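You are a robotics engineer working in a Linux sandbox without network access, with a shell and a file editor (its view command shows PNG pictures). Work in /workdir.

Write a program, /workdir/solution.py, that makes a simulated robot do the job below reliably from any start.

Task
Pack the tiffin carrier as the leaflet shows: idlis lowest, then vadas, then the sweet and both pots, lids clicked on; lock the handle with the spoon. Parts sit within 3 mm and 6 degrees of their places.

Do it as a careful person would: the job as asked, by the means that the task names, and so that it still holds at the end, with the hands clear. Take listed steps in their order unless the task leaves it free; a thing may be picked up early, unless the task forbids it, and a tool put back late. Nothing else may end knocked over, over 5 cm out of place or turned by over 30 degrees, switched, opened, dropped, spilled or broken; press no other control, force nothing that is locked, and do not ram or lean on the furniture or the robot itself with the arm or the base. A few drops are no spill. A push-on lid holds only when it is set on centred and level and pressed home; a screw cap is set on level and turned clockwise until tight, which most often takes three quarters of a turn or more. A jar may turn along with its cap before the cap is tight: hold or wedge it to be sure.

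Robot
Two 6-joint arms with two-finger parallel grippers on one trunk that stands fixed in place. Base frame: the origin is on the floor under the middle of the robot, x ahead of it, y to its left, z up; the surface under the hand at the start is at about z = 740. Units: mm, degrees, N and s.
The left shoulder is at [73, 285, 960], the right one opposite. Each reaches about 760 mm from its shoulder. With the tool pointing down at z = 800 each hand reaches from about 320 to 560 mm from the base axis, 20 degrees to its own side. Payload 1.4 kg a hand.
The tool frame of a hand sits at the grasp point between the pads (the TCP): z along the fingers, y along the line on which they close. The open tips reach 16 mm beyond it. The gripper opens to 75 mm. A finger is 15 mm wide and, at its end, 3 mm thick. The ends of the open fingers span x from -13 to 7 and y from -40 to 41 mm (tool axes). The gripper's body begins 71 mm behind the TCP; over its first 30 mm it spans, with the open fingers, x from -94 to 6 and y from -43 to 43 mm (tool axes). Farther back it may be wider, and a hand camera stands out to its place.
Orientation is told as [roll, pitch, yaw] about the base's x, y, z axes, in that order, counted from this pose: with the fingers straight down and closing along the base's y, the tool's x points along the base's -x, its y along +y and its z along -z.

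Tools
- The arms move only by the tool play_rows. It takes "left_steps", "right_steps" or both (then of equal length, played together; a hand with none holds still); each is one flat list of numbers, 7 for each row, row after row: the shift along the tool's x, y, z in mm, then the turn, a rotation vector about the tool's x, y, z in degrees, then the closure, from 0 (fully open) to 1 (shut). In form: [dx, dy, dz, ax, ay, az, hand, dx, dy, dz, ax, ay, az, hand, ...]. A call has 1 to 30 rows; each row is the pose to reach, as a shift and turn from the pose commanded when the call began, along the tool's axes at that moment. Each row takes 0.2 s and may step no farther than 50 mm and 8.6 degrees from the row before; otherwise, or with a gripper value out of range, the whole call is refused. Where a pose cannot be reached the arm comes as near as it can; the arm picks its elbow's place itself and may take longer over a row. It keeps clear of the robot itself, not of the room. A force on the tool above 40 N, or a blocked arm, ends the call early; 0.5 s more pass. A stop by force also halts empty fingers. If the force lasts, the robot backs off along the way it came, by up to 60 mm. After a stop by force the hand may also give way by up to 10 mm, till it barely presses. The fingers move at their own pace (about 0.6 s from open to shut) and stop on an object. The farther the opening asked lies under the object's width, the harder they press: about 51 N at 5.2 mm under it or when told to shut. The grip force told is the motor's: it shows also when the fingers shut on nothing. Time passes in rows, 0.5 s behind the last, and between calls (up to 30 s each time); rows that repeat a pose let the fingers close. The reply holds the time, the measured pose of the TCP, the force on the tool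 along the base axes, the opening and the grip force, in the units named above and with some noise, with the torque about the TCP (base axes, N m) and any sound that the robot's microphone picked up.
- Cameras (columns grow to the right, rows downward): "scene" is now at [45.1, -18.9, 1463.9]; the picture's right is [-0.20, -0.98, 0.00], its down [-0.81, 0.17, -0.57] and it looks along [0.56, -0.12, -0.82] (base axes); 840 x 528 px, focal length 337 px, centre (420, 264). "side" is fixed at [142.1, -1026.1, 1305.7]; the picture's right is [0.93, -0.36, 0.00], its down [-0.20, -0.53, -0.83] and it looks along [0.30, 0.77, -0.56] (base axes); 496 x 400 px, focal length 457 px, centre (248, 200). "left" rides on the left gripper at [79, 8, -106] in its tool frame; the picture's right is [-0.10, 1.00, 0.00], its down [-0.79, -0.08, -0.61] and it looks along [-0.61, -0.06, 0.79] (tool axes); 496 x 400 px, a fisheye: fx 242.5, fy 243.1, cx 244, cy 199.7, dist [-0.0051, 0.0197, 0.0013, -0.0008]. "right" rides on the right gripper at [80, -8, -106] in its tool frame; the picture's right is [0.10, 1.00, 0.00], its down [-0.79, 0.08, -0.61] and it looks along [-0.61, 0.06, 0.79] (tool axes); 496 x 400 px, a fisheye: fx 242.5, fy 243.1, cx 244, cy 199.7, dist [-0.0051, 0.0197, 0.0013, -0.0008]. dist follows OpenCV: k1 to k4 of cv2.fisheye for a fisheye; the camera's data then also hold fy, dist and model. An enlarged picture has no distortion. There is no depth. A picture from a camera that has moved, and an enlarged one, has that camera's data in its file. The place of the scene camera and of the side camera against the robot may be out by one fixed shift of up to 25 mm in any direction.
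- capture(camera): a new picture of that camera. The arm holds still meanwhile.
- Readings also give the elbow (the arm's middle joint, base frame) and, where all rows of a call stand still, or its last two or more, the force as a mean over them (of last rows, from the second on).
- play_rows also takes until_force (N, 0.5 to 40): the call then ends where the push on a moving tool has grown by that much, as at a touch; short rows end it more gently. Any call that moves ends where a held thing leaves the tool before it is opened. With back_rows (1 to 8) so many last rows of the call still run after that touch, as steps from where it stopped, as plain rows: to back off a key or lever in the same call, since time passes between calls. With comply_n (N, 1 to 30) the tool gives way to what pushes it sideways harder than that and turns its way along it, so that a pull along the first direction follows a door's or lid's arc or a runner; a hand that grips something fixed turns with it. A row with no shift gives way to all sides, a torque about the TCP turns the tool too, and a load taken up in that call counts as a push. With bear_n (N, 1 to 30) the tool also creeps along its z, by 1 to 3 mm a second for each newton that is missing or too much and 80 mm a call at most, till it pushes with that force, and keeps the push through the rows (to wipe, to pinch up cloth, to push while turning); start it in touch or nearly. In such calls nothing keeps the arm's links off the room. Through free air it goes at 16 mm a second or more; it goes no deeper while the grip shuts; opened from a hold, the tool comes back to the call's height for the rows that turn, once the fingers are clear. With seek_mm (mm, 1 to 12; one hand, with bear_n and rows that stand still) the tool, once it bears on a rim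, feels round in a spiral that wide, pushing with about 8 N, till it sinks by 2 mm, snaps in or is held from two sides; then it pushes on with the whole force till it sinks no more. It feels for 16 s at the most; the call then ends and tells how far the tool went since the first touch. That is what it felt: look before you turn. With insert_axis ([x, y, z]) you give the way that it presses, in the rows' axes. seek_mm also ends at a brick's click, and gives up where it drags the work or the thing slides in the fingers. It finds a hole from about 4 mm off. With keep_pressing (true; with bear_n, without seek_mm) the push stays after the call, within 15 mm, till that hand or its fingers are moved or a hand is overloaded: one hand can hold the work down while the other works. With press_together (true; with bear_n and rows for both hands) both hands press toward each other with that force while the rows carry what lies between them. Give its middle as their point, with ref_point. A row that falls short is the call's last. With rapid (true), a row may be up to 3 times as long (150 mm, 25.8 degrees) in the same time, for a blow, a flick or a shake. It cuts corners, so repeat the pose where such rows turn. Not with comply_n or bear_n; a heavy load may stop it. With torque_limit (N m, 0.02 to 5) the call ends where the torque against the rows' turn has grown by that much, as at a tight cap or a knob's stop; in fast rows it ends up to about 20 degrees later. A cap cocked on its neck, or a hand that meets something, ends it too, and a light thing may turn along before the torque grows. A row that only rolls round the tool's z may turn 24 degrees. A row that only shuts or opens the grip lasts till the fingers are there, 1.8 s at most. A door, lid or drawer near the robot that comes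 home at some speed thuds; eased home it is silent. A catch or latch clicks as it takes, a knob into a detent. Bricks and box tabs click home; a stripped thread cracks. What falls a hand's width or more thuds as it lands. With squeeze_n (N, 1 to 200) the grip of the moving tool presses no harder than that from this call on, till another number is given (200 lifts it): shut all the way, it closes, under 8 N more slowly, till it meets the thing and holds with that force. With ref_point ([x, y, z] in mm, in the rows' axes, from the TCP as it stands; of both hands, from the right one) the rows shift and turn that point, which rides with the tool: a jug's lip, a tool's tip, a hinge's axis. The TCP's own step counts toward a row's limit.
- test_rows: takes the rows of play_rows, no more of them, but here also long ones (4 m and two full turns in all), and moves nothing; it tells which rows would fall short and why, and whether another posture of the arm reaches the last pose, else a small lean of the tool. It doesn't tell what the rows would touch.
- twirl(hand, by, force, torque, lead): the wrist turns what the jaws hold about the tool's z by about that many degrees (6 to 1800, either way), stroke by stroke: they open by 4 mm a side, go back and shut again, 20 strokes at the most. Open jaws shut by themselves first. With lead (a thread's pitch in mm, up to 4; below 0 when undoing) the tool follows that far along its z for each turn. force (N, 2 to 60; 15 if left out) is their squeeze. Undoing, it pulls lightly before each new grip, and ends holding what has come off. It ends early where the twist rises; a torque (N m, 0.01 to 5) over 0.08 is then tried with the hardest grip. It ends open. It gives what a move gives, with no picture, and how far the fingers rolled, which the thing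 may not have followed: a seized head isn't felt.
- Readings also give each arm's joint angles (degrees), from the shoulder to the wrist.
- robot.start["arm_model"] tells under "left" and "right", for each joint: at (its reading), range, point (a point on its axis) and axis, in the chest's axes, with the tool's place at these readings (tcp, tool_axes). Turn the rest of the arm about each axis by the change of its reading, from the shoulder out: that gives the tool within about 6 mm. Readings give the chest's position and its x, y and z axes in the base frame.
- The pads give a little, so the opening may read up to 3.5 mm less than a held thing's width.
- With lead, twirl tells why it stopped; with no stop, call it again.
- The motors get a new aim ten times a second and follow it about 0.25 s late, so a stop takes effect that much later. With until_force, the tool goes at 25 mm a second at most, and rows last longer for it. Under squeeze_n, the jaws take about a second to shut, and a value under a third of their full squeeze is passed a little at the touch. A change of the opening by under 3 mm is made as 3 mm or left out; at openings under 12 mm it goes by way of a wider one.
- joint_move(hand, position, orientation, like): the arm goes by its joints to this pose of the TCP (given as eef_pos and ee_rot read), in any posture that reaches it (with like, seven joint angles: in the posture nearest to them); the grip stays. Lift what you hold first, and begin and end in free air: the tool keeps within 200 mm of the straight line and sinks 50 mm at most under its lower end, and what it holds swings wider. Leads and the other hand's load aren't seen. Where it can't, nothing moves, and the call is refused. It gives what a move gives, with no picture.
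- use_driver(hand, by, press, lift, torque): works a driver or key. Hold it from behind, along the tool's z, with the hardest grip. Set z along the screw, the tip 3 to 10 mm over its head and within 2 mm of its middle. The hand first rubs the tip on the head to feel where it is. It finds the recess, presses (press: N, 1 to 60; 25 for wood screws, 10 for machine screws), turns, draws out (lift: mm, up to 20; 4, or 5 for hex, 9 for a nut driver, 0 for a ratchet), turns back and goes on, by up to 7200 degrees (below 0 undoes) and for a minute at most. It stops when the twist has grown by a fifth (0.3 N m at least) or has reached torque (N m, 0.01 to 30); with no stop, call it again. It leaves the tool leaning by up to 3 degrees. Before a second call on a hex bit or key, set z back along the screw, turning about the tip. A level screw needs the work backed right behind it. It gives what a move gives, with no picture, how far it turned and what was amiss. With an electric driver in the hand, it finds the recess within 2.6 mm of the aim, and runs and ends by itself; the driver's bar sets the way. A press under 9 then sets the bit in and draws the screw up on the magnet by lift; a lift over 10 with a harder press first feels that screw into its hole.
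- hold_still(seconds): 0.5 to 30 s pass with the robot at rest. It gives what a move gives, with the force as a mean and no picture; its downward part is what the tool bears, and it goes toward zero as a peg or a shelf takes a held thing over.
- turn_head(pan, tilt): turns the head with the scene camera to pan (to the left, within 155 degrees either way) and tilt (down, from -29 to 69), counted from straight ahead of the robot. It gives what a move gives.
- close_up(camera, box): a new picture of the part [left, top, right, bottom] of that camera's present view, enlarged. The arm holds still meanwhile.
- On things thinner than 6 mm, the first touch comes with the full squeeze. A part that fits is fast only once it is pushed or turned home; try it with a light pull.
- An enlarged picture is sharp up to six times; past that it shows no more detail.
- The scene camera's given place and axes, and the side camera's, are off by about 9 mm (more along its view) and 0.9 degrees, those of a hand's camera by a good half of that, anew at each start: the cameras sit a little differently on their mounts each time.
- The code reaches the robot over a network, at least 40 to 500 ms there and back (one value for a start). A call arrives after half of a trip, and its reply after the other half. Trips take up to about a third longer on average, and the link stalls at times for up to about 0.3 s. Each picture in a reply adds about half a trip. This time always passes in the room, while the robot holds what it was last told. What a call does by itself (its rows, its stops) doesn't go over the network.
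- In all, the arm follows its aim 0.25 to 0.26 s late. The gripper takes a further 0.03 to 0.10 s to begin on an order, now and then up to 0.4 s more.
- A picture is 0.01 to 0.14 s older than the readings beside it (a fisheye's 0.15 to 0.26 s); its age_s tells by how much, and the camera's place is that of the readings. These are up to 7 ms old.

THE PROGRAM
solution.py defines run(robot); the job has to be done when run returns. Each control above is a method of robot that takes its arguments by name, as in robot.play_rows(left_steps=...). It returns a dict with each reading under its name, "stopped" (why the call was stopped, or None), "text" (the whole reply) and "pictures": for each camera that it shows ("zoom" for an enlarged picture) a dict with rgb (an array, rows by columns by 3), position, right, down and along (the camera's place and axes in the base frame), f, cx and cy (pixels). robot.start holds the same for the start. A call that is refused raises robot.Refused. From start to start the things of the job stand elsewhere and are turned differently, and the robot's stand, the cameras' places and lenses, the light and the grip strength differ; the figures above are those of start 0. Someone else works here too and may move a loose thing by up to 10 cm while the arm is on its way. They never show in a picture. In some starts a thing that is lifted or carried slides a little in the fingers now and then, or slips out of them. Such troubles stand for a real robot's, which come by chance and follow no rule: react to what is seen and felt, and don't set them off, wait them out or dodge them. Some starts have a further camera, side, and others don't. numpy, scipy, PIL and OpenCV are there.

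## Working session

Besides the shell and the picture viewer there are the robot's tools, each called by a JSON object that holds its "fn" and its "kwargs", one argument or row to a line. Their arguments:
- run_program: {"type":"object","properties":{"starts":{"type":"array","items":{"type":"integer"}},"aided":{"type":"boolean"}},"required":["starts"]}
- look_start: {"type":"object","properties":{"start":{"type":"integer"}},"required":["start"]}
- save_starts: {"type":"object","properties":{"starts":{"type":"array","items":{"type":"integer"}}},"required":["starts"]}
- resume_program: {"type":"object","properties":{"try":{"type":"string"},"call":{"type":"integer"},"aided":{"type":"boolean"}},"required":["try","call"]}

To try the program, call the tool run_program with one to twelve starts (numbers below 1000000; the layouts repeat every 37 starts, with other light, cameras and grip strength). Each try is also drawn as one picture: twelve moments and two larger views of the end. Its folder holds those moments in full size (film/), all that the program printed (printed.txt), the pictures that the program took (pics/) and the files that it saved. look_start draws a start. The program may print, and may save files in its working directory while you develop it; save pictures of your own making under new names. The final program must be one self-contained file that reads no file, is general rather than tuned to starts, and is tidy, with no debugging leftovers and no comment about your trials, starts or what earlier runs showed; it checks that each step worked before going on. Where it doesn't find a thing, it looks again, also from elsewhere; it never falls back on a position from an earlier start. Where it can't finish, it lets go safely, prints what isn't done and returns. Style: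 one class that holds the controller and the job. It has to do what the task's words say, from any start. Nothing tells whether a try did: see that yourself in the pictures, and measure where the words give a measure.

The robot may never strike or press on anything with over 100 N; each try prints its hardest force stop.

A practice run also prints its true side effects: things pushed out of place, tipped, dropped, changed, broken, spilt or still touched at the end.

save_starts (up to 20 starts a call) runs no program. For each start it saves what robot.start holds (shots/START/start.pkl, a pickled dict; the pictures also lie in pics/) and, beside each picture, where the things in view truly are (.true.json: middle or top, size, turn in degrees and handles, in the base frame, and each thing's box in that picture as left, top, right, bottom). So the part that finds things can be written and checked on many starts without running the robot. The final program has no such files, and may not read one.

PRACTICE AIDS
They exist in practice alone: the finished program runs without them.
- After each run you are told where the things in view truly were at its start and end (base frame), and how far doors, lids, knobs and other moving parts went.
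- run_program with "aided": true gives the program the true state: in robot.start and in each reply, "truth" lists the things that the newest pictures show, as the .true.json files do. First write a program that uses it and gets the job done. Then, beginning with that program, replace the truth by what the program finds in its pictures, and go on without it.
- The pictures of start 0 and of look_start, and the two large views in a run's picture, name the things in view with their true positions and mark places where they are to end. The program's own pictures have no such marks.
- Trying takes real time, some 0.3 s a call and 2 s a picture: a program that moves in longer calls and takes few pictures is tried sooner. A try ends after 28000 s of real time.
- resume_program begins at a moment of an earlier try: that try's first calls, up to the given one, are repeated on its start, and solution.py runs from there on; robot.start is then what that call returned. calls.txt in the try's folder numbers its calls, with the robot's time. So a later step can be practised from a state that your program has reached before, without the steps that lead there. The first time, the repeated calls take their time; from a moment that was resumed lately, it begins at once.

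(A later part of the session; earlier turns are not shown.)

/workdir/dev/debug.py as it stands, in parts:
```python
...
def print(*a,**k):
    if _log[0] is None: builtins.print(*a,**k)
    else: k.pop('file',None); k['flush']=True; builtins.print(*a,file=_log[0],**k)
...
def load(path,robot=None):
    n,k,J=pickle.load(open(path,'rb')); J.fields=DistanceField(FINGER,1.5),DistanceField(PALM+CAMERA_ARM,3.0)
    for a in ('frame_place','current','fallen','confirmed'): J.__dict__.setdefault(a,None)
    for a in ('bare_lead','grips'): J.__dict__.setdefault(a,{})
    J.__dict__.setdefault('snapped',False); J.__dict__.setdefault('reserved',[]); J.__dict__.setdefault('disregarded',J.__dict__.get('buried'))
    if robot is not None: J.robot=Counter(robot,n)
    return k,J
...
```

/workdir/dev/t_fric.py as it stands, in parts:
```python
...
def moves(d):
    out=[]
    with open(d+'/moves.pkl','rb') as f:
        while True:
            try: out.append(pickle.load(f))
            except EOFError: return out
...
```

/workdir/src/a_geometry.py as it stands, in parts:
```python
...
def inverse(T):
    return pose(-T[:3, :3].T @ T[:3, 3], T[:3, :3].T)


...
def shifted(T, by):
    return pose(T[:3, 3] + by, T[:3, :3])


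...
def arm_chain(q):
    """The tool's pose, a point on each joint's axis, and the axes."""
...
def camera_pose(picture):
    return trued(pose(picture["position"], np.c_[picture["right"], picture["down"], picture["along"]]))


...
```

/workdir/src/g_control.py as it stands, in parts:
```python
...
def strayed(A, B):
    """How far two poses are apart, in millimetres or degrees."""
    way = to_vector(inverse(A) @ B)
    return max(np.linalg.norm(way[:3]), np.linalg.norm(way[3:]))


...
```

```bash
cd /workdir; cat > /tmp/mv.py <<'E'
import pickle,sys,numpy as np
np.set_printoptions(precision=1,suppress=True,linewidth=200)
f=open(sys.argv[1]+'/moves.pkl','rb'); a,b=int(sys.argv[2]),int(sys.argv[3])
while True:
    try: m=pickle.load(f)
    except EOFError: break
    if a<=m['n']<=b: print(m['n'],m['hand'][0],len(m['aims']),'ok' if m['ok'] else 'STOP','last',m['aims'][-1],'d',m['read']-m['aims'][-1],'F',m['F'],'j',m['joints'])
E
python /tmp/mv.py runs/027_start1 128 200; grep -n "#13[0-9] \|#14[0-9] \|#15[0-9] \|#16[0-9] " runs/027_start1/log.txt | cut -c1-250 | head -50
```

```text
128 r 8 ok last [20.6 56.2 69.2 -1.9 12.6 -6.3] d [ 0.1  0.5  0.4 -0.3 -0.2  0.1] F [0.8, 0.1, 0.6] j [20.7, 56.8, 0.0, 69.4, -2.0, 77.6, -6.2]
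130 r 2 ok last [20.6 56.2 69.2 -1.9 12.6 -6.3] d [-0.   0.5  0.3 -0.3 -0.1  0. ] F [1.7, 0.4, -0.4] j [20.6, 56.7, 0.0, 69.4, -2.1, 77.6, -6.2]
131 r 11 ok last [24.2 69.6 31.8 42.9 -6.5 15.9] d [-0.1 -1.1  2.1 -1.1  0.1 -0.1] F [-4.6, -3.0, -0.9] j [24.1, 68.7, 0.0, 33.6, 42.0, 96.3, 15.7]
134 r 42 ok last [-87.8  -9.2 104.4  64.1   1.6  -0.4] d [ 0.4  0.1 -0.1 -0.2 -0.3  0.2] F [-0.1, 0.5, 1.0] j [-87.3, -9.1, 0.0, 104.2, 63.9, 88.7, -0.2]
141 r 2 ok last [-87.8  -9.2 104.4  64.1   1.6  -0.4] d [ 0.4  0.1 -0.1 -0.1 -0.4  0.2] F [-0.6, -0.2, 0.1] j [-87.4, -9.1, 0.0, 104.3, 63.9, 88.7, -0.2]
143 r 42 ok last [24.1 70.3 30.6 43.7 -7.  16.6] d [-0.2 -1.   0.4 -1.1  0.1 -0. ] F [-3.9, -2.1, -0.2] j [23.9, 69.3, 0.0, 30.8, 42.7, 96.9, 16.6]
146 r 42 ok last [-87.8  -9.2 104.3  64.1   1.6  -0.4] d [ 0.2  0.2 -0.2  0.2 -0.2  0.1] F [0.9, 0.7, 0.6] j [-87.6, -9.0, 0.0, 104.1, 64.2, 88.5, -0.4]
153 r 2 ok last [-87.8  -9.2 104.3  64.1   1.6  -0.4] d [ 0.1  0.2 -0.2  0.2 -0.2  0.1] F [1.0, -0.7, 0.0] j [-87.7, -9.1, 0.0, 104.1, 64.3, 88.5, -0.4]
155 r 42 ok last [24.1 70.3 30.7 43.6 -7.1 16.7] d [0.  0.2 0.2 0.3 0.2 0.1] F [3.6, 1.7, -0.2] j [24.1, 70.4, 0.0, 31.1, 43.7, 96.9, 16.7]
157 r 11 STOP last [24.3 77.5 17.8 51.5 -7.1 16.9] d [-0.1 -1.7 10.1 -2.9 -0.1  0.5] F [0.9, 0.3, 0.2] j [24.2, 75.7, 0.0, 28.1, 48.5, 97.3, 17.4]
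158 r 15 STOP last [24.3 77.7 17.8 51.6 -7.1 16.9] d [-0.  -1.8 11.6 -2.3  0.   0.3] F [1.1, 0.1, 0.1] j [24.2, 75.9, 0.0, 29.3, 49.4, 97.1, 17.2]
159 r 17 STOP last [24.3 77.7 17.8 51.6 -7.1 16.9] d [-0.  -3.  14.7 -2.1 -0.   0.2] F [1.6, 0.4, -0.6] j [24.3, 74.7, 0.0, 32.4, 49.5, 97.2, 17.2]
160 r 16 ok last [24.3 75.2 25.1 43.4 -7.1 17. ] d [ 0.1 -1.4  2.9 -1.6 -0.4 -0.1] F [-1.1, -0.5, 0.9] j [24.4, 73.9, 0.0, 27.8, 41.9, 97.6, 16.9]
162 r 12 ok last [24.2 75.8 28.5 39.7 -7.  17.1] d [ 0.1 -1.5 -0.2 -0.9 -0.6 -0. ] F [-3.6, -1.1, 1.1] j [24.3, 74.2, 0.0, 28.5, 38.8, 97.5, 17.0]
163 r 12 STOP last [24.1 81.3 17.8 46.9 -6.7 17. ] d [ -0.7  -7.2  13.7 -11.8  -2.7  -0.6] F [4.1, 1.8, 0.7] j [23.4, 74.1, 0.0, 31.5, 35.0, 99.4, 16.3]
164 r 12 STOP last [24.1 81.3 17.8 47.  -6.7 17. ] d [-0.4 -4.1 11.9 -3.4 -1.3 -0.4] F [-0.1, -0.4, -1.1] j [23.7, 77.3, 0.0, 29.6, 43.6, 98.0, 16.6]
165 r 5 ok last [23.6 78.5 20.3 51.7 -7.7 16.6] d [ 0.1 -4.7 12.6 -2.9 -0.2  0.1] F [-30.8, -12.8, 4.0] j [23.6, 73.8, 0.0, 33.0, 48.7, 97.9, 16.6]
167 r 53 ok last [-87.4  -9.4 104.5  63.9   1.2  -0.1] d [  2.7   1.  -10.7   8.2  -5.4   0.5] F [0.1, -0.5, -0.4] j [-84.7, -8.4, 0.0, 93.8, 72.0, 94.2, 0.5]
188 r 2 ok last [-87.4  -9.4 104.5  63.9   1.2  -0.1] d [  2.6   0.9 -10.6   8.1  -5.4   0.6] F [0.8, -0.4, 0.9] j [-84.8, -8.5, 0.0, 94.0, 72.0, 94.3, 0.5]
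190 r 42 ok last [18.4 60.5 46.7 46.6 -1.6 11.2] d [-0.1  0.6  2.8  2.7 -0.7 -0.2] F [2.5, 1.0, 0.3] j [18.3, 61.2, 0.0, 49.4, 49.4, 92.3, 11.0]
192 r 12 ok last [18.5 60.7 46.7 46.6 -1.6 11.1] d [-0.  -0.2  3.   2.4 -0.7 -0.1] F [-0.6, 0.8, -0.2] j [18.5, 60.5, 0.0, 49.6, 49.0, 92.4, 11.0]
193 r 11 ok last [18.4 58.2 51.5 42.1 -0.9 11.1] d [-0.1  0.4  2.1  3.2 -0.5 -0.3] F [-0.3, -0.8, 0.6] j [18.3, 58.5, 0.0, 53.6, 45.3, 91.5, 10.8]
194 r 11 ok last [18.4 58.1 51.2 41.9 -0.6 11.3] d [-0.   0.3  2.3  2.8 -0.5 -0.3] F [3.1, 1.1, -0.4] j [18.4, 58.4, 0.0, 53.5, 44.7, 91.2, 11.1]
195 r 10 ok last [18.5 61.7 50.5 41.7 -1.6 11.1] d [-0.1 -2.4  3.4  2.8 -0.2 -0.3] F [-0.9, -0.8, 5.3] j [18.4, 59.3, 0.0, 53.8, 44.7, 91.8, 10.8]
196 r 10 ok last [18.5 59.8 54.8 37.3 -1.5 11.3] d [-0.1 -2.3  2.8  3.8 -0.2 -0.4] F [-1.1, -0.4, 6.3] j [18.5, 57.5, 0.0, 57.6, 41.1, 91.7, 10.9]
197 r 10 ok last [18.6 60.  54.8 36.6 -1.3 11.5] d [-0.1 -2.3  2.7  2.9 -0.3 -0.5] F [-0.6, 0.0, 6.5] j [18.4, 57.6, 0.0, 57.6, 39.4, 91.6, 10.9]
198 r 9 ok last [18.5 61.7 50.5 41.7 -1.6 11.1] d [-0.1 -1.9  2.6  1.6 -0.  -0.3] F [0.9, 0.4, 5.4] j [18.4, 59.8, 0.0, 53.1, 43.3, 91.7, 10.8]
199 r 9 ok last [18.6 60.5 53.4 38.6 -1.7 11.3] d [-0.1 -2.3  3.   2.1 -0.2 -0.4] F [-1.0, -0.6, 4.8] j [18.5, 58.2, 0.0, 56.5, 40.5, 91.9, 10.9]
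200 r 9 ok last [18.7 60.2 54.4 36.9 -1.7 11.5] d [-0.2 -2.6  3.3  2.4 -0.1 -0.5] F [-1.3, -0.8, 6.5] j [18.6, 57.7, 0.0, 57.5, 39.5, 91.8, 11.0]
217:      #130 gap right 26 {} -> 25.9 F 0.1
218:      #131 travel right to [23 619 -133 -15 32 0] miss 1.1
220:      #134 travel right to [-85 255 50 0 16 0] miss 1.5
226:  #140 taken False
227:  #140 TAKE tin0 right tilt 32 side 0 room 27/13 at [625 0 740]
228:      #141 gap right 26 {} -> 25.9 F 0.0
229:      #143 travel right to [23 619 -133 -16 32 0] miss 8.5
231:      #146 travel right to [-85 255 50 0 16 0] miss 0.7
237:  #152 taken False
238:  #152 TAKE tin0 right tilt 32 side 0 room 27/13 at [625 0 740]
239:      #153 gap right 26 {} -> 25.9 F 0.0
240:      #155 travel right to [23 619 -133 -16 32 0] miss 3.2
242:   #157 STOPPED play_rows: stopped in row 10 (right hand): the arm was blocked (hand on something outside); the commanded pose is now the measured one
243:   #158 STOPPED play_rows: stopped in row 7 (right hand): the force on the tool passed its limit at 40 N (the readings are from after the stop); the commanded pose is now the measured one
244:   #159 STOPPED play_rows: stopped in row 13 (right hand): the force on the tool passed its limit at 40 N (the readings are from after the stop); the commanded pose is now the measured one
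245:      #159 reach right 22.5>68.0 in 3 off [48.5 23.0 66.1] lead [0.3 0.4 0.3 0.0 -0.1 0.1] F [1.6 0.4 -0.6]
246:      #160 reach right 60.5>0.9 in 1 off [0.2 -0.5 -0.8] lead [0.5 0.1 -0.2 0.2 0.2 0.0] F [-1.1 -0.5 0.9]
248:   #163 STOPPED play_rows: stopped in row 6 (right hand): the force on the tool passed its limit at 40 N (the readings are from after the stop); the commanded pose is now the measured one
249:   #164 STOPPED play_rows: stopped in row 6 (right hand): the arm was blocked (hand on something outside); the commanded pose is now the measured one
250:      #164 reach right 12.4>30.3 in 3 off [18.0 18.4 24.3] lead [0.5 0.1 -0.2 0.2 0.2 0.0] F [-0.1 -0.4 -1.1]
253:  #164 RECOVER 1
255:      #167 travel right to [-85 255 50 0 16 0] miss 27.7
```

```bash
cd /workdir; cat > /tmp/el.py <<'E'
import pickle,sys,glob,numpy as np
np.set_printoptions(precision=1,suppress=True,linewidth=200)
rows=[]
for d in sorted(glob.glob('runs/0[12]*/moves.pkl')):
    f=open(d,'rb')
    while True:
        try: m=pickle.load(f)
        except Exception: break
        a=m['aims'] if 'aims' in m else None
        if a is None: continue
        if a[:,2].min()<42: rows.append((d.split('/')[1],m['n'],m['hand'][0],a[:,2].min(),a[-1,2],m['read'][2],m['ok'],np.array(m['F'])))
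for r in rows:
    if r[0]!='027_start1': print(r[0],r[1],r[2],'min %.1f last %.1f read %.1f'%r[3:6],r[6],r[7])
E
python /tmp/el.py | awk 'NR%2==0' | head -70; python - <<'E'
import pickle
s=pickle.load(open('/workdir/shots/0/start.pkl','rb'))
for j in s['arm_model']['right']['joints'] if isinstance(s['arm_model']['right'],dict) and 'joints' in s['arm_model']['right'] else [s['arm_model']['right']]: print(j)
E
```

```text
025_start0 103 r min 39.9 last 40.7 read 40.1 True [-0.5 -0.3 -0.4]
025_start0 105 r min 39.6 last 40.4 read 39.7 True [-0.7  0.4  0.1]
025_start0 110 r min 40.9 last 40.9 read 41.0 True [-0.9 -0.5 -0.2]
025_start10 104 r min 40.6 last 40.6 read 39.8 True [ 0.4 -0.2  0.9]
025_start10 106 r min 39.6 last 40.4 read 40.0 True [ 0.5  0.  -0.2]
025_start10 112 r min 41.3 last 41.3 read 41.3 True [-1.5 -0.4 -1.2]
025_start11 99 r min 40.3 last 40.3 read 41.1 True [-3.3 -1.1 -0.3]
025_start11 101 r min 39.1 last 39.9 read 40.1 True [0.5 0.5 0.4]
025_start11 103 r min 41.7 last 41.7 read 42.1 True [-2.8 -1.6 -1.7]
025_start11 108 r min 39.4 last 40.2 read 41.8 True [ 1.3  0.5 -0.2]
025_start7 104 r min 41.1 last 41.1 read 42.2 True [-3.8 -2.5 -2. ]
025_start7 106 r min 39.9 last 40.7 read 40.6 True [0.4 0.1 0.4]
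025_start7 108 r min 41.7 last 41.7 read 41.7 True [ 1.1 -0.3  0.1]
025_start7 113 r min 39.4 last 40.2 read 40.5 True [ 0.4 -0.1  0.2]
026_start0 106 r min 37.2 last 55.6 read 55.1 True [0.6 0.  0.1]
026_start0 149 l min 36.9 last 36.9 read 37.4 True [-0.9 -1.5  0.4]
026_start0 153 l min 39.4 last 44.4 read 44.4 True [ 0.6 -1.4 -0.1]
026_start0 163 l min 37.5 last 82.8 read 82.8 True [-0.7  0.1 -0.2]
026_start0 187 l min 36.3 last 79.7 read 79.1 True [-0.7 -0.3  1.1]
026_start0 207 l min 36.2 last 78.8 read 78.6 True [0.2 0.2 0. ]
026_start0 226 l min 30.7 last 74.0 read 73.8 True [ 0.7 -1.4 -0.8]
026_start0 247 l min 40.6 last 125.2 read 124.8 True [0.8 0.7 1.2]
026_start0 300 l min 33.2 last 84.1 read 84.6 True [-0.4  0.9 -0.4]
026_start0 344 l min 34.7 last 82.3 read 82.0 True [-0.3 -0.6  0.5]
026_start0 372 l min 33.0 last 82.0 read 82.2 True [ 0.1 -1.4 -0.4]
026_start0 421 l min 22.5 last 22.5 read 23.4 True [-1.1  0.3  0.8]
026_start0 423 l min 21.9 last 22.7 read 24.6 True [ 1.5 -2.5  0.1]
026_start0 426 l min 21.6 last 22.4 read 21.7 True [ 0.  -0.2  0.2]
026_start0 429 l min 36.4 last 37.2 read 36.8 True [-0.1 -1.  -0.7]
026_start0 431 l min 36.1 last 36.9 read 37.1 True [-1.8  3.  -0.3]
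026_start0 433 l min 39.1 last 39.9 read 41.3 True [-0.5 -2.  -1. ]
026_start0 435 l min 39.5 last 40.6 read 41.0 True [-0.2 -0.3 -0.3]
026_start0 437 l min 22.3 last 22.3 read 24.5 True [-1.   1.3 -0.4]
026_start0 462 l min 41.9 last 63.4 read 63.8 True [-0.5  1.   0. ]
026_start10 105 r min 24.9 last 24.9 read 23.0 True [-2.7 -1.6  0. ]
026_start10 119 r min 24.6 last 24.6 read 28.0 True [-0.8 -1.2 -0.7]
026_start10 122 r min 30.2 last 31.0 read 29.5 True [-1.9 -0.6  0.5]
026_start10 124 r min 23.7 last 25.2 read 25.5 True [-3.4 -1.7 -1.3]
026_start10 127 r min 29.3 last 34.1 read 34.6 True [ 1.4  0.3 -0.2]
026_start10 129 r min 35.8 last 36.6 read 34.7 True [ 1.8  0.7 -0.5]
026_start10 131 r min 37.0 last 37.0 read 35.9 True [3.1 1.3 1.9]
026_start10 134 r min 34.8 last 52.1 read 52.4 True [ 1.5  0.7 -1.3]
026_start10 222 l min 37.1 last 46.0 read 45.7 True [ 0.8 -0.8 -0.5]
026_start10 263 l min 36.2 last 37.0 read 36.6 True [ 0.8 -1.3 -0.7]
026_start10 266 l min 36.4 last 37.2 read 37.2 True [-0.2  1.  -0.6]
026_start10 268 l min 37.4 last 38.2 read 38.2 True [ 0.4 -1.2  0.1]
026_start10 270 l min 37.9 last 37.9 read 37.7 True [ 0.3 -1.6  0.9]
026_start10 273 l min 35.1 last 35.1 read 35.2 True [-1.1  1.4 -1.9]
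026_start10 293 l min 32.7 last 46.9 read 45.6 True [ 0.  -0.5 -0.6]
026_start10 305 l min 40.6 last 42.0 read 41.1 True [ 4.4 -2.4  0.3]
026_start11 130 r min 29.4 last 35.7 read 37.5 True [-4.7 -2.6  0.5]
026_start11 134 r min 41.4 last 42.5 read 41.8 True [-0.9  1.   0.3]
026_start11 138 r min 37.2 last 101.2 read 101.1 True [ 0.7 -0.2  0.1]
026_start11 198 r min 38.1 last 39.9 read 40.5 True [ 0.4  0.2 -0.2]
026_start11 202 r min 38.3 last 38.3 read 39.2 True [-1.1 -0.1 -1.3]
026_start7 97 r min 27.1 last 34.4 read 32.4 True [ 1.9 -0.4 -0.3]
026_start7 101 r min 41.2 last 43.2 read 43.0 True [0.  0.3 0.3]
026_start7 106 r min 23.0 last 80.8 read 80.6 True [ 1.5  0.4 -0.5]
026_start7 316 r min 30.9 last 33.0 read 33.2 True [-1.9 -0.8  0.1]
026_start7 320 r min 38.5 last 40.0 read 39.6 True [0.4 0.  0.6]
026_start7 322 r min 39.5 last 40.3 read 39.7 True [ 0.2 -0.2  0.3]
026_start7 324 r min 35.3 last 35.3 read 35.0 True [ 3.5  0.5 -0.7]
026_start7 365 r min 40.0 last 65.9 read 65.6 True [-0.1 -0.2 -0.1]
027_start12 62 r min 32.2 last 33.1 read 33.4 True [-4.9  1.8  0.2]
027_start12 64 r min 36.7 last 80.1 read 79.2 True [ 1.7 -0.6  1.3]
027_start12 121 r min 32.5 last 44.8 read 45.1 True [4.2 1.4 0.8]
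027_start12 128 r min 37.3 last 117.6 read 118.1 True [-0.4 -1.1 -1.6]
027_start12 140 r min 39.2 last 41.6 read 42.0 True [ 1.4  0.4 -1.4]
027_start12 142 r min 40.8 last 41.6 read 41.3 True [-3.5 -3.4  0.7]
027_start12 146 r min 41.0 last 41.0 read 42.1 True [ 0.3 -0.5 -2. ]
{'at': [0.84, 8.12, 0.0, 96.46, 75.22, 89.72, 0.82], 'range': [[-148.0, 173.0], [-88.0, 118.0], [0.0, 0.0], [2.0, 175.0], [-88.0, 88.0], [2.0, 178.0], [-118.0, 118.0]], 'point': [[60.0, -300.0, -40.9], [80.0, -299.7, 0.0], [80.0, -299.7, 0.0], [117.3, -299.1, 261.4], [369.5, -295.4, 257.8], [409.2, -294.9, 183.9], [369.8, -295.3, 148.5]], 'axis': [[0.0, 0.0, 1.0], [-0.0147, 0.9999, 0.0], [0.0, 0.0, 0.0], [-0.0147, 0.9999, 0.0], [-0.0147, 0.9999, 0.0], [-0.9999, -0.0147, -0.0035], [0.0034, 0.0049, -1.0]], 'slides': [False, False, False, False, False, False, False], 'tcp': [326.3, -294.7, 17.3], 'tool_axes': [[-1.0, -0.0004, -0.0034], [-0.0005, 1.0, 0.0049], [0.0034, 0.0049, -1.0]]}
```

```bash
cd /workdir; cat dev/core.py | head -30; cat > /tmp/mot.py <<'E'
exec(open('/workdir/dev/debug.py').read())
import glob
out=[]
for d in sorted(glob.glob('runs/02[567]*')):
    try: k,J=load(sorted(glob.glob(d+'/ck*.pkl'))[0])
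    except Exception as e: print(d,e); continue
    mv=[]; f=open(d+'/moves.pkl','rb')
    while True:
        try: mv.append(pickle.load(f))
        except EOFError: break
    for p in glob.glob(d+'/dbg/*.pkl'):
        n=int(p.split('/')[-1][:-4]); f=open(p,'rb'); lens=pickle.load(f); r=pickle.load(f)
        h=r['camera']
        if h=='scene': continue
        last=[m for m in mv if m['n']==n-1 and m['hand']==h]
        if not last: continue
        read=camera_pose(lens)@inverse(J.mounts[h])
        T=shifted(arm_chain(last[0]['read'])[0],SHOULDER[h])
        out.append((strayed(T,read),d[5:],n,h,lens.get('age_s'),last[0]['read'][2]))
out.sort(reverse=True); s=np.array([o[0] for o in out])
print(len(s),np.percentile(s,[50,75,90,95,99]))
for o in out[:25]: print('%.2f'%o[0],*o[1:5],'%.0f'%o[5])
E
python /tmp/mot.py
```

```text
import os; os.environ["OPENBLAS_NUM_THREADS"]="1"
import pickle, json, glob, time, sys
_src=''.join(open(f).read() for f in sorted(glob.glob('/workdir/src/*.py'))); _f=f'/tmp/all_{hash(_src)%1000 if 0 else 0}.py'; open(_f,'w').write(_src); exec(compile(_src,_f,'exec'))
np.set_printoptions(precision=2,suppress=True,linewidth=200)
from PIL import Image, ImageDraw
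def grid(ims,out='/tmp/m.png',cols=4,scale=1.,labels=None):
    ims=[Image.fromarray(np.clip(i,0,255).astype(np.uint8)) for i in ims]
    if scale!=1: ims=[i.resize((int(i.width*scale),int(i.height*scale)),Image.LANCZOS) for i in ims]
    w=max(i.width for i in ims); h=max(i.height for i in ims); rows=(len(ims)+cols-1)//cols
    M=Image.new('RGB',(w*min(cols,len(ims)),h*rows))
    for k,i in enumerate(ims):
        if labels is not None: ImageDraw.Draw(i).text((3,3),str(labels[k]),fill=(255,255,0))
        M.paste(i,((k%cols)*w,(k//cols)*h))
    M.save(out)
def draw(im,fit,ok=True):
    for u,s in zip(fit.line.pixels,fit.support):
        x,y=int(u[0]),int(u[1]); im[y,x]=im[y-1,x]=((0,255,0) if ok else (255,255,0)) if s>.4 else (255,0,255)
KIND={'tiffin frame':'frame','tiffin tin':'tin','idli':'idli','vada':'vada','chutney pot':'pot','laddoo sweet':'laddoo','tiffin lid':'lid','carrying handle':'handle','tiffin spoon':'spoon'}
def survey_data():
    out={}
    for d in glob.glob('/workdir/runs/013_start*')+glob.glob('/workdir/runs/009_start*'):
        L=pickle.load(open(d+'/log.pkl','rb')); P=[e for e in L if e['kind']=='pic' and e['h']=='scene']
        out[int(d.split('start')[1])]=([e['pic'] for e in P],P[0]['truth'] or L[0]['r']['truth'])
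    return dict(sorted(out.items()))
591 [0.98 1.75 2.18 2.43 3.22]
9.48 027_start1 156 right 0.195 31
5.97 027_start1 144 right 0.195 31
5.01 027_start9 65 left 0.233 31
4.12 027_start12 66 right 0.173 79
3.75 026_start7 447 right 0.199 108
3.34 027_start18 87 right 0.244 122
3.21 026_start11 68 right 0.207 98
3.17 026_start10 411 right 0.215 73
3.08 027_start12 61 right 0.176 30
3.08 026_start7 363 right 0.209 105
3.05 026_start10 237 right 0.212 109
2.94 027_start12 154 right 0.159 67
2.89 026_start7 463 right 0.22 113
2.83 026_start11 137 right 0.208 39
2.80 026_start10 381 right 0.231 115
2.79 026_start10 501 right 0.204 71
2.78 026_start7 296 right 0.205 109
2.75 026_start7 407 right 0.209 108
2.75 026_start11 287 right 0.19 96
2.69 026_start11 294 right 0.197 103
2.64 027_start1 116 right 0.187 42
2.64 026_start10 233 right 0.206 110
2.59 026_start7 291 right 0.2 98
2.56 026_start7 585 right 0.207 111
2.56 026_start7 270 right 0.207 112
```

```bash
cd /workdir; sed -i 's/out.append((strayed(T,read),/out.append((strayed(T,read),to_vector(inverse(T)@read),len(last[0]["aims"]),np.abs(last[0]["aims"][-1]-last[0]["aims"][max(-2,-len(last[0]["aims"]))]).max(),/; /^out.sort/,$d' /tmp/mot.py; cat >> /tmp/mot.py <<'E'
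for name,sel in (('rest',lambda o:o[2]==2),('still end',lambda o:o[2]>2 and o[3]<0.01),('shake end',lambda o:o[2]>2 and 0.01<o[3]<0.25),('moving end',lambda o:o[2]>2 and o[3]>0.25)):
    v=np.array([o[1] for o in out if sel(o)])
    if len(v): print(name,len(v),'mean',v.mean(0),'sd',v.std(0),np.percentile(np.linalg.norm(v[:,:3],axis=1),[50,90,99]))
E
python /tmp/mot.py; cat src/f_world.py | sed -n 1,124p
```

```text
still end 233 mean [-0.12 -0.08 -0.01  0.01 -0.   -0.01] sd [1.13 0.73 0.52 0.07 0.15 0.06] [0.9  2.07 4.43]
shake end 147 mean [-0.3  -0.19  0.05  0.03  0.01 -0.  ] sd [0.99 0.68 0.41 0.08 0.07 0.05] [0.82 2.1  2.67]
moving end 211 mean [-0.38 -0.15  0.04  0.01  0.01 -0.  ] sd [1.1  0.86 0.52 0.08 0.07 0.07] [1.16 2.3  3.32]


# ---------------------------------------------------------------- what is known, and how well

class Body:
    """Something with a pose that is known against its parent (None: the robot's base)."""
    size = 6

    def __init__(self, local, parent=None, kind=None):
        self.local, self.parent, self.kind, self.shape = local, parent, kind, SHAPES.get(kind)
        self.slots = None

    @property
    def pose(self):
        return self.local if self.parent is None else self.parent.pose @ self.local

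    @property
    def position(self):
        return self.pose[:3, 3]

    def motions(self):
        return twists(self.pose)

    def correct(self, change):
        self.local = trued(self.local @ from_vector(change))


class Arm(Body):
    """A tool whose joints are off their readings by a lasting and a passing error each."""
    size = 12
    OFFSET = np.array([1.0, 2.2, 2.4, 2.7, 1.5, 2.0])
    PLAY = np.array([0.15, 0.15, 0.12, 0.2, 0.2, 0.15])
    PLAY_RANGE, PLAY_STROKE = 150.0, 30.0

    def __init__(self, shoulder):
        super().__init__(np.eye(4), shoulder)
        self.errors, self.read, self.gap = np.zeros(12), np.zeros(6), FULL_GAP

    @property
    def offsets(self):
        return self.errors[:6] + self.errors[6:]

    def motions(self):
        _, points, axes = arm_chain(self.read + self.offsets)
        return twists(self.parent.pose) @ np.tile(np.c_[np.cross(points, axes) * DEG, axes].T, 2)

    def correct(self, change=0.0):
        self.errors += change
        self.local = arm_chain(self.read + self.offsets)[0]


class Estimate:
    """One Kalman filter over the arms' errors, the cameras' mounts and the poses of all things."""

    def __init__(self):
        self.bodies, self.covariance = [], np.zeros((0, 0))

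    def add(self, body, sigmas):
        body.slots = slice(len(self.covariance), len(self.covariance) + body.size)
        self.covariance = np.pad(self.covariance, (0, body.size))
        self.bodies.append(body)
        self.loosen(body, sigmas)
        return body

    def loosen(self, body, sigmas):
        self.covariance[body.slots, body.slots] += np.diag(np.square(sigmas, dtype=float))

    def jacobian(self, body, against):
        """How the state moves a body against another one, in the first body's axes."""
        J = np.zeros((6, len(self.covariance)))
        for link, sign in ((body, 1), (against, -1)):
            while link is not None:
                J[:, link.slots] += sign * link.motions()
                link = link.parent
        return twists(inverse(body.pose)) @ J

    def spread(self, body, against):
        J = self.jacobian(body, against)
        return J @ self.covariance @ J.T + 1e-6 * np.eye(6)

    def update(self, body, against, change, information):
        """Takes in that the body's pose against the other is best changed so, by this much evidence."""
        link, spread = self.covariance @ self.jacobian(body, against).T, self.spread(body, against)
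        step = link @ np.linalg.solve(spread, change)
        self.covariance -= link @ np.linalg.solve(np.eye(6) + information @ spread, information) @ link.T
        self.covariance = (self.covariance + self.covariance.T) / 2
        for each in self.bodies:
            each.correct(step[each.slots])

    def constrain(self, body, against, local, sigmas):
        """Takes in that the body has about this pose against the other."""
        information, spread = np.diag(1 / np.square(sigmas, dtype=float)), self.spread(body, against)
        miss = to_vector(inverse(body.pose) @ (local if against is None else against.pose @ local))
        self.update(body, against, np.linalg.solve(np.eye(6) + spread @ information, spread @ information @ miss),
                    information)

    def transform(self, slots, rows):
        self.covariance[slots] = rows @ self.covariance
        self.covariance[:, slots] = self.covariance @ rows.T

    def put(self, body, local, sigmas, parent=None):
        """Forgets what was known of the body and starts anew from this pose."""
        self.covariance[body.slots] = self.covariance[:, body.slots] = 0
        body.local, body.parent = local, parent
        self.loosen(body, sigmas)

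    def rename(self, body, symmetry):
        """Counts a symmetric body's pose from other axes."""
        self.transform(body.slots, twists(inverse(symmetry)) @ np.eye(len(self.covariance))[body.slots])
        body.local = body.local @ symmetry

    def attach(self, body, parent):
        """From now on the body moves with this parent."""
        self.transform(body.slots, self.jacobian(body, parent))
        body.local, body.parent = body.pose if parent is None else inverse(parent.pose) @ body.pose, parent

    def move_arm(self, arm, read):
        """New joint readings: the farther the joints went, the more their passing errors change."""
        keep = np.exp(-np.abs(read - arm.read).sum() / arm.PLAY_RANGE - np.abs(read - arm.read) / arm.PLAY_STROKE)
        keep = np.r_[np.ones(6), keep]
        self.transform(arm.slots, np.eye(len(self.covariance))[arm.slots] * keep[:, None])
        self.loosen(arm, np.r_[np.zeros(6), arm.PLAY] * np.sqrt(1 - keep ** 2))
        arm.read, arm.errors = read, arm.errors * keep
        arm.correct()
```

```bash
cd /workdir; cat >> /tmp/mot.py <<'E'
for d in sorted({(o[4],o[6]) for o in out}):
    v=np.array([o[1] for o in out if (o[4],o[6])==d]); print(d,len(v),'mean',v.mean(0),'sd',v.std(0))
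for o in sorted([o for o in out if o[4]=='start7' or o[4]=='026_start7'],key=lambda o:o[5])[:40]: print(o[5],o[6],o[1],o[2],'%.2f'%o[3],o[7])
E
python /tmp/mot.py | tail -n +4
```

```text
('026_start0', 'left') 70 mean [-0.3  -0.12 -0.17  0.07 -0.09 -0.05] sd [0.34 0.32 0.22 0.05 0.07 0.04]
('026_start0', 'right') 30 mean [ 0.34 -0.69  0.05 -0.01 -0.04  0.03] sd [0.45 0.77 0.3  0.06 0.04 0.05]
('026_start10', 'left') 29 mean [ 0.46 -0.16  0.25 -0.03  0.08  0.09] sd [0.38 0.46 0.35 0.06 0.08 0.04]
('026_start10', 'right') 74 mean [-0.99 -0.25 -0.01  0.07  0.04 -0.05] sd [1.05 0.63 0.45 0.08 0.09 0.05]
('026_start11', 'left') 13 mean [-0.23 -0.34  0.17  0.08  0.08  0.06] sd [0.28 0.25 0.41 0.04 0.1  0.03]
('026_start11', 'right') 48 mean [ 0.73 -0.78  0.09  0.06  0.07 -0.01] sd [0.6  1.25 0.25 0.06 0.06 0.05]
('026_start7', 'left') 17 mean [ 0.36  0.16  0.11 -0.03  0.05  0.02] sd [0.24 0.35 0.2  0.05 0.04 0.04]
('026_start7', 'right') 125 mean [-1.21 -0.11  0.11 -0.04  0.    0.03] sd [0.98 0.58 0.58 0.04 0.04 0.05]
('027_start1', 'left') 1 mean [ 0.29  0.19  0.22 -0.02  0.03 -0.05] sd [0. 0. 0. 0. 0. 0.]
('027_start1', 'right') 23 mean [ 0.26 -0.44  0.55  0.05  0.1   0.02] sd [2.22 0.72 0.85 0.1  0.33 0.06]
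('027_start12', 'left') 40 mean [ 0.42 -0.4  -0.14  0.03 -0.06 -0.03] sd [0.36 0.34 0.32 0.06 0.07 0.04]
('027_start12', 'right') 25 mean [-0.51  0.93 -0.78 -0.03 -0.01 -0.06] sd [0.91 0.83 0.4  0.06 0.07 0.05]
('027_start18', 'left') 14 mean [-0.27 -0.03 -0.19 -0.06 -0.07  0.01] sd [0.34 0.31 0.26 0.05 0.04 0.04]
('027_start18', 'right') 25 mean [ 0.35  0.37  0.31 -0.03 -0.06 -0.04] sd [0.53 1.05 0.27 0.07 0.06 0.08]
('027_start9', 'left') 42 mean [ 0.51  0.12  0.24  0.01  0.03 -0.02] sd [0.74 0.32 0.34 0.04 0.11 0.03]
('027_start9', 'right') 15 mean [-0.31  1.14 -0.5  -0.   -0.01  0.01] sd [0.32 0.6  0.28 0.04 0.03 0.03]
41 left [ 0.19 -0.17  0.16  0.   -0.02  0.04] 19 0.00 0.227
59 right [-0.63  0.52  0.4  -0.04  0.06  0.02] 19 0.00 0.212
62 right [-0.81  0.26 -0.44 -0.04  0.01 -0.01] 15 0.00 0.216
64 right [-0.97  0.55 -0.15  0.01 -0.01  0.05] 9 0.18 0.194
70 right [-0.68  0.33 -0.19 -0.06  0.02  0.05] 6 1.65 0.212
72 right [-0.32  0.25 -1.05 -0.04 -0.    0.04] 19 2.73 0.202
77 right [-0.26 -0.17 -0.37  0.    0.02  0.06] 7 1.69 0.201
80 right [-0.56  0.29 -0.57 -0.01 -0.06 -0.02] 19 0.00 0.199
82 right [-0.14  0.4  -0.33 -0.04  0.05  0.01] 12 0.18 0.208
86 right [-0.21  0.77 -0.14 -0.08 -0.01 -0.04] 6 1.10 0.223
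88 right [ 0.43 -0.71 -0.63 -0.06 -0.01  0.01] 15 0.00 0.206
95 right [ 0.38 -0.66 -0.31 -0.06  0.06 -0.02] 11 0.20 0.198
98 right [-0.03  0.21 -0.39 -0.05  0.06 -0.03] 22 3.13 0.2
100 right [-0.22  0.21 -0.21 -0.01  0.01  0.02] 10 0.18 0.219
105 right [-0.43  0.03 -0.3  -0.03 -0.03 -0.01] 6 1.03 0.205
107 right [-1.52  0.45 -0.05 -0.05  0.02  0.02] 22 0.00 0.209
110 right [-1.62  0.44  0.09 -0.05  0.03  0.05] 9 0.18 0.209
112 right [-1.83  0.24 -0.08 -0.08  0.05  0.04] 7 1.12 0.221
114 right [-1.15  0.39  0.14  0.    0.08  0.07] 7 1.06 0.223
118 right [-1.86  0.73 -0.36 -0.04 -0.06  0.01] 32 1.03 0.222
120 right [-1.54  0.31 -0.39 -0.03 -0.03  0.01] 9 0.18 0.198
125 right [-0.61  0.22 -0.12 -0.03  0.04  0.03] 15 0.00 0.218
128 right [ 0.24 -0.94 -0.45  0.02 -0.    0.05] 22 0.00 0.217
131 right [ 0.5  -1.7  -0.36  0.01  0.01  0.15] 11 0.18 0.214
135 right [ 0.5  -1.1  -0.23 -0.03  0.01  0.04] 5 1.07 0.202
137 right [-1.26  0.44 -0.16 -0.05  0.02  0.04] 20 0.00 0.198
140 right [-0.9   0.1  -0.33  0.01 -0.01  0.18] 8 0.18 0.215
143 right [-0.85  0.01 -0.01  0.01  0.03  0.08] 7 1.10 0.195
145 right [-1.21  0.23 -0.2  -0.08  0.01  0.01] 7 0.98 0.21
147 right [-1.09  0.25 -0.28 -0.06 -0.05  0.  ] 22 1.05 0.22
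155 right [-0.58  0.34 -0.36 -0.06  0.05 -0.01] 10 0.00 0.204
161 left [ 0.26  0.06  0.16 -0.07  0.08  0.04] 33 0.00 0.231
163 left [0.44 0.31 0.28 0.02 0.1  0.05] 11 0.18 0.23
167 left [ 0.1  -0.18  0.18 -0.01  0.07  0.07] 5 1.03 0.225
170 left [ 0.51  0.19 -0.2   0.04  0.08  0.07] 32 0.00 0.237
174 left [ 0.22  0.25 -0.15 -0.05  0.08  0.02] 9 0.18 0.242
176 left [ 0.76  0.67  0.12 -0.04  0.04 -0.03] 7 1.11 0.221
179 left [ 0.77  1.31 -0.44 -0.11  0.03 -0.11] 7 2.15 0.241
183 left [ 0.46  0.05  0.29 -0.04  0.03 -0.  ] 8 0.18 0.236
189 left [ 0.61 -0.04  0.09  0.02 -0.02  0.05] 16 0.00 0.218
```

```bash
cd /workdir; sed -i 's/out.append((strayed(T,read),/raw.append((d[5:],h,T,camera_pose(lens),n,last[0]["read"],last[0]["load"],last[0]["joints"])); out.append((strayed(T,read),/; s/^out=\[\]/out=[];raw=[]/' /tmp/mot.py; sed -i '/^for name,sel/,$d' /tmp/mot.py; cat >> /tmp/mot.py <<'E'
pickle.dump(raw,open('/tmp/raw.pkl','wb'))
for key in sorted({r[:2] for r in raw}):
    R=[r for r in raw if r[:2]==key]
    if len(R)<12: continue
    y=np.concatenate([r[3][:3,3]-r[2][:3,3] for r in R])
    res=[]
    for name,f in (('m',lambda r:r[2][:3,:3]),('m+b',lambda r:np.c_[r[2][:3,:3],np.eye(3)]),('m+b+scale',lambda r:np.c_[r[2][:3,:3],np.eye(3),(r[2][:3,3]-SHOULDER[r[1]])[:,None]/100]),
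       ('m+b+lin',lambda r:np.c_[r[2][:3,:3],np.eye(3),np.kron(np.eye(3),(r[2][:3,3]-SHOULDER[r[1]])/100)])):
        A=np.vstack([f(r) for r in R]); x=np.linalg.lstsq(A,y,rcond=None)[0]; e=(y-A@x).reshape(-1,3)
        res.append(f'{name} {np.median(np.abs(e))*1.48:.2f} '+(fmt(x[3:],1) if name=='m+b' else ''))
    print(key,len(R),*res)
E
python /tmp/mot.py
```

```text
('026_start0', 'left') 70 m 0.22  m+b 0.21 [-0.2 -0.1 0.0] m+b+scale 0.21  m+b+lin 0.20 
('026_start0', 'right') 30 m 0.50  m+b 0.21 [1.1 -0.2 0.0] m+b+scale 0.20  m+b+lin 0.24 
('026_start10', 'left') 29 m 0.31  m+b 0.27 [0.2 -0.0 0.1] m+b+scale 0.28  m+b+lin 0.29 
('026_start10', 'right') 74 m 0.45  m+b 0.22 [-1.0 1.4 -0.1] m+b+scale 0.23  m+b+lin 0.22 
('026_start11', 'left') 13 m 0.27  m+b 0.17 [-0.3 -0.4 0.1] m+b+scale 0.17  m+b+lin 0.15 
('026_start11', 'right') 48 m 0.68  m+b 0.19 [1.7 0.1 0.1] m+b+scale 0.20  m+b+lin 0.20 
('026_start7', 'left') 17 m 0.27  m+b 0.15 [0.6 -0.0 -0.1] m+b+scale 0.15  m+b+lin 0.12 
('026_start7', 'right') 125 m 0.46  m+b 0.22 [-1.1 1.2 0.2] m+b+scale 0.22  m+b+lin 0.22 
('027_start1', 'right') 23 m 0.72  m+b 0.48 [-0.2 1.3 -0.7] m+b+scale 0.48  m+b+lin 0.45 
('027_start12', 'left') 40 m 0.32  m+b 0.23 [-0.0 0.4 0.4] m+b+scale 0.22  m+b+lin 0.20 
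('027_start12', 'right') 25 m 0.70  m+b 0.20 [-1.5 -0.6 -0.4] m+b+scale 0.21  m+b+lin 0.19 
('027_start18', 'left') 14 m 0.28  m+b 0.25 [-0.1 -0.1 -0.3] m+b+scale 0.25  m+b+lin 0.23 
('027_start18', 'right') 25 m 0.66  m+b 0.23 [1.4 -0.3 -0.0] m+b+scale 0.26  m+b+lin 0.22 
('027_start9', 'left') 42 m 0.22  m+b 0.26 [0.3 0.2 -0.7] m+b+scale 0.25  m+b+lin 0.23 
('027_start9', 'right') 15 m 0.41  m+b 0.18 [-1.4 -0.5 0.3] m+b+scale 0.18  m+b+lin 0.18 
```

```bash
cd /workdir; cat > /tmp/pk.py <<'E'
import pickle,sys,glob,numpy as np
np.set_printoptions(precision=1,suppress=True,linewidth=200)
for d in sorted(glob.glob('runs/026*/moves.pkl')):
    f=open(d,'rb'); print(d)
    while True:
        try: m=pickle.load(f)
        except Exception: break
        if not m['ok']: print('   stop',m['n'],m['hand'],m['options'])
        if m['hand']=='right' and m['aims'][-1,0]<-80 and len(m['aims'])>2: print(m['n'],m['read']-m['aims'][-1])
E
python /tmp/pk.py | head -70; grep -h "STOPPED" runs/02[3-7]*/log.txt | sed 's/#[0-9]*//; s/row [0-9]*/row N/; s/[0-9.]* N\b/X N/g' | sort | uniq -c | sort -rn | cut -c1-330; python - <<'E'
import pickle,glob
L=pickle.load(open(sorted(glob.glob('/workdir/runs/009_start*'))[0]+'/log.pkl','rb'))
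for e in L:
    if 'r' in e and 'text' in e['r'] and 'row' in e['r']['text']: print(e['r']['text']); break
E
```

```text
runs/026_start0/moves.pkl
4 [ 0.4  0.2 -0.1  0.1 -0.1 -0.1]
65 [ 0.3 -0.1  0.4 -0.1 -0.   0. ]
137 [0.  0.1 0.1 0.2 0.1 0. ]
   stop 146 left {'squeeze_n': 200}
   stop 324 left {'squeeze_n': 200}
   stop 354 left {'squeeze_n': 200}
407 [ 0.2  0.1 -0.   0.1  0.2  0.1]
   stop 416 left {'squeeze_n': 200}
runs/026_start10/moves.pkl
4 [ 0.3  0.4 -0.4  0.1 -0.2  0.1]
80 [-0.2  0.2  0.1 -0.5  0.2 -0.5]
109 [ 0.2 -0.3  0.5 -0.7 -0.   0. ]
192 [-0.2  0.7 -0.4 -0.2  0.1 -0.3]
257 [-0.  -0.   0.1 -0.3  0.2 -0.3]
538 [-0.3  0.6 -0.4 -0.1  0.3 -0.1]
570 [-0.5  0.1 -0.2  0.2  0.5 -0.6]
577 [-0.   0.1 -0.1 -0.1  0.2  0.1]
runs/026_start11/moves.pkl
3 [-0.1  0.3 -0.3  0.3  0.1 -0.1]
107 [ 0.2  0.4  0.1 -0.1 -0.   0.2]
161 [ 0.4  0.1  0.4 -0.5 -0.1  0.2]
358 [ 0.1 -0.3  0.3 -0.1  0.2 -0.2]
runs/026_start7/moves.pkl
4 [ 0.2  0.1  0.1 -0.  -0.1 -0. ]
157 [ 0.  -0.   0.3 -0.   0.1  0. ]
   stop 201 right {'squeeze_n': 200}
219 [-0.   0.3  0.1 -0.4  0.4 -0.2]
311 [ 0.4  0.4 -0.2  0.1 -0.1  0.1]
373 [ 0.4  0.4 -0.  -0.4 -0.  -0. ]
554 [ 0.2  0.6 -1.   0.4 -0.1 -0.1]
     15     STOPPED play_rows: stopped in rowX N (left hand): the held thing left the tool; the commanded pose is now the measured one
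      5     STOPPED play_rows: stopped in rowX N (right hand): the held thing left the tool; the commanded pose is now the measured one
      5     STOPPED play_rows: stopped in rowX N (right hand): the force on the tool changed by as much as was asked; the commanded pose now lies on the row's line, as far along as the tool got
      3     STOPPED play_rows: stopped in rowX N (right hand): the force on the tool passed its limit at X N (the readings are from after the stop); the commanded pose is now the measured one
      2     STOPPED play_rows: stopped in rowX N (right hand): the arm was blocked (hand on something outside); the commanded pose is now the measured one
```

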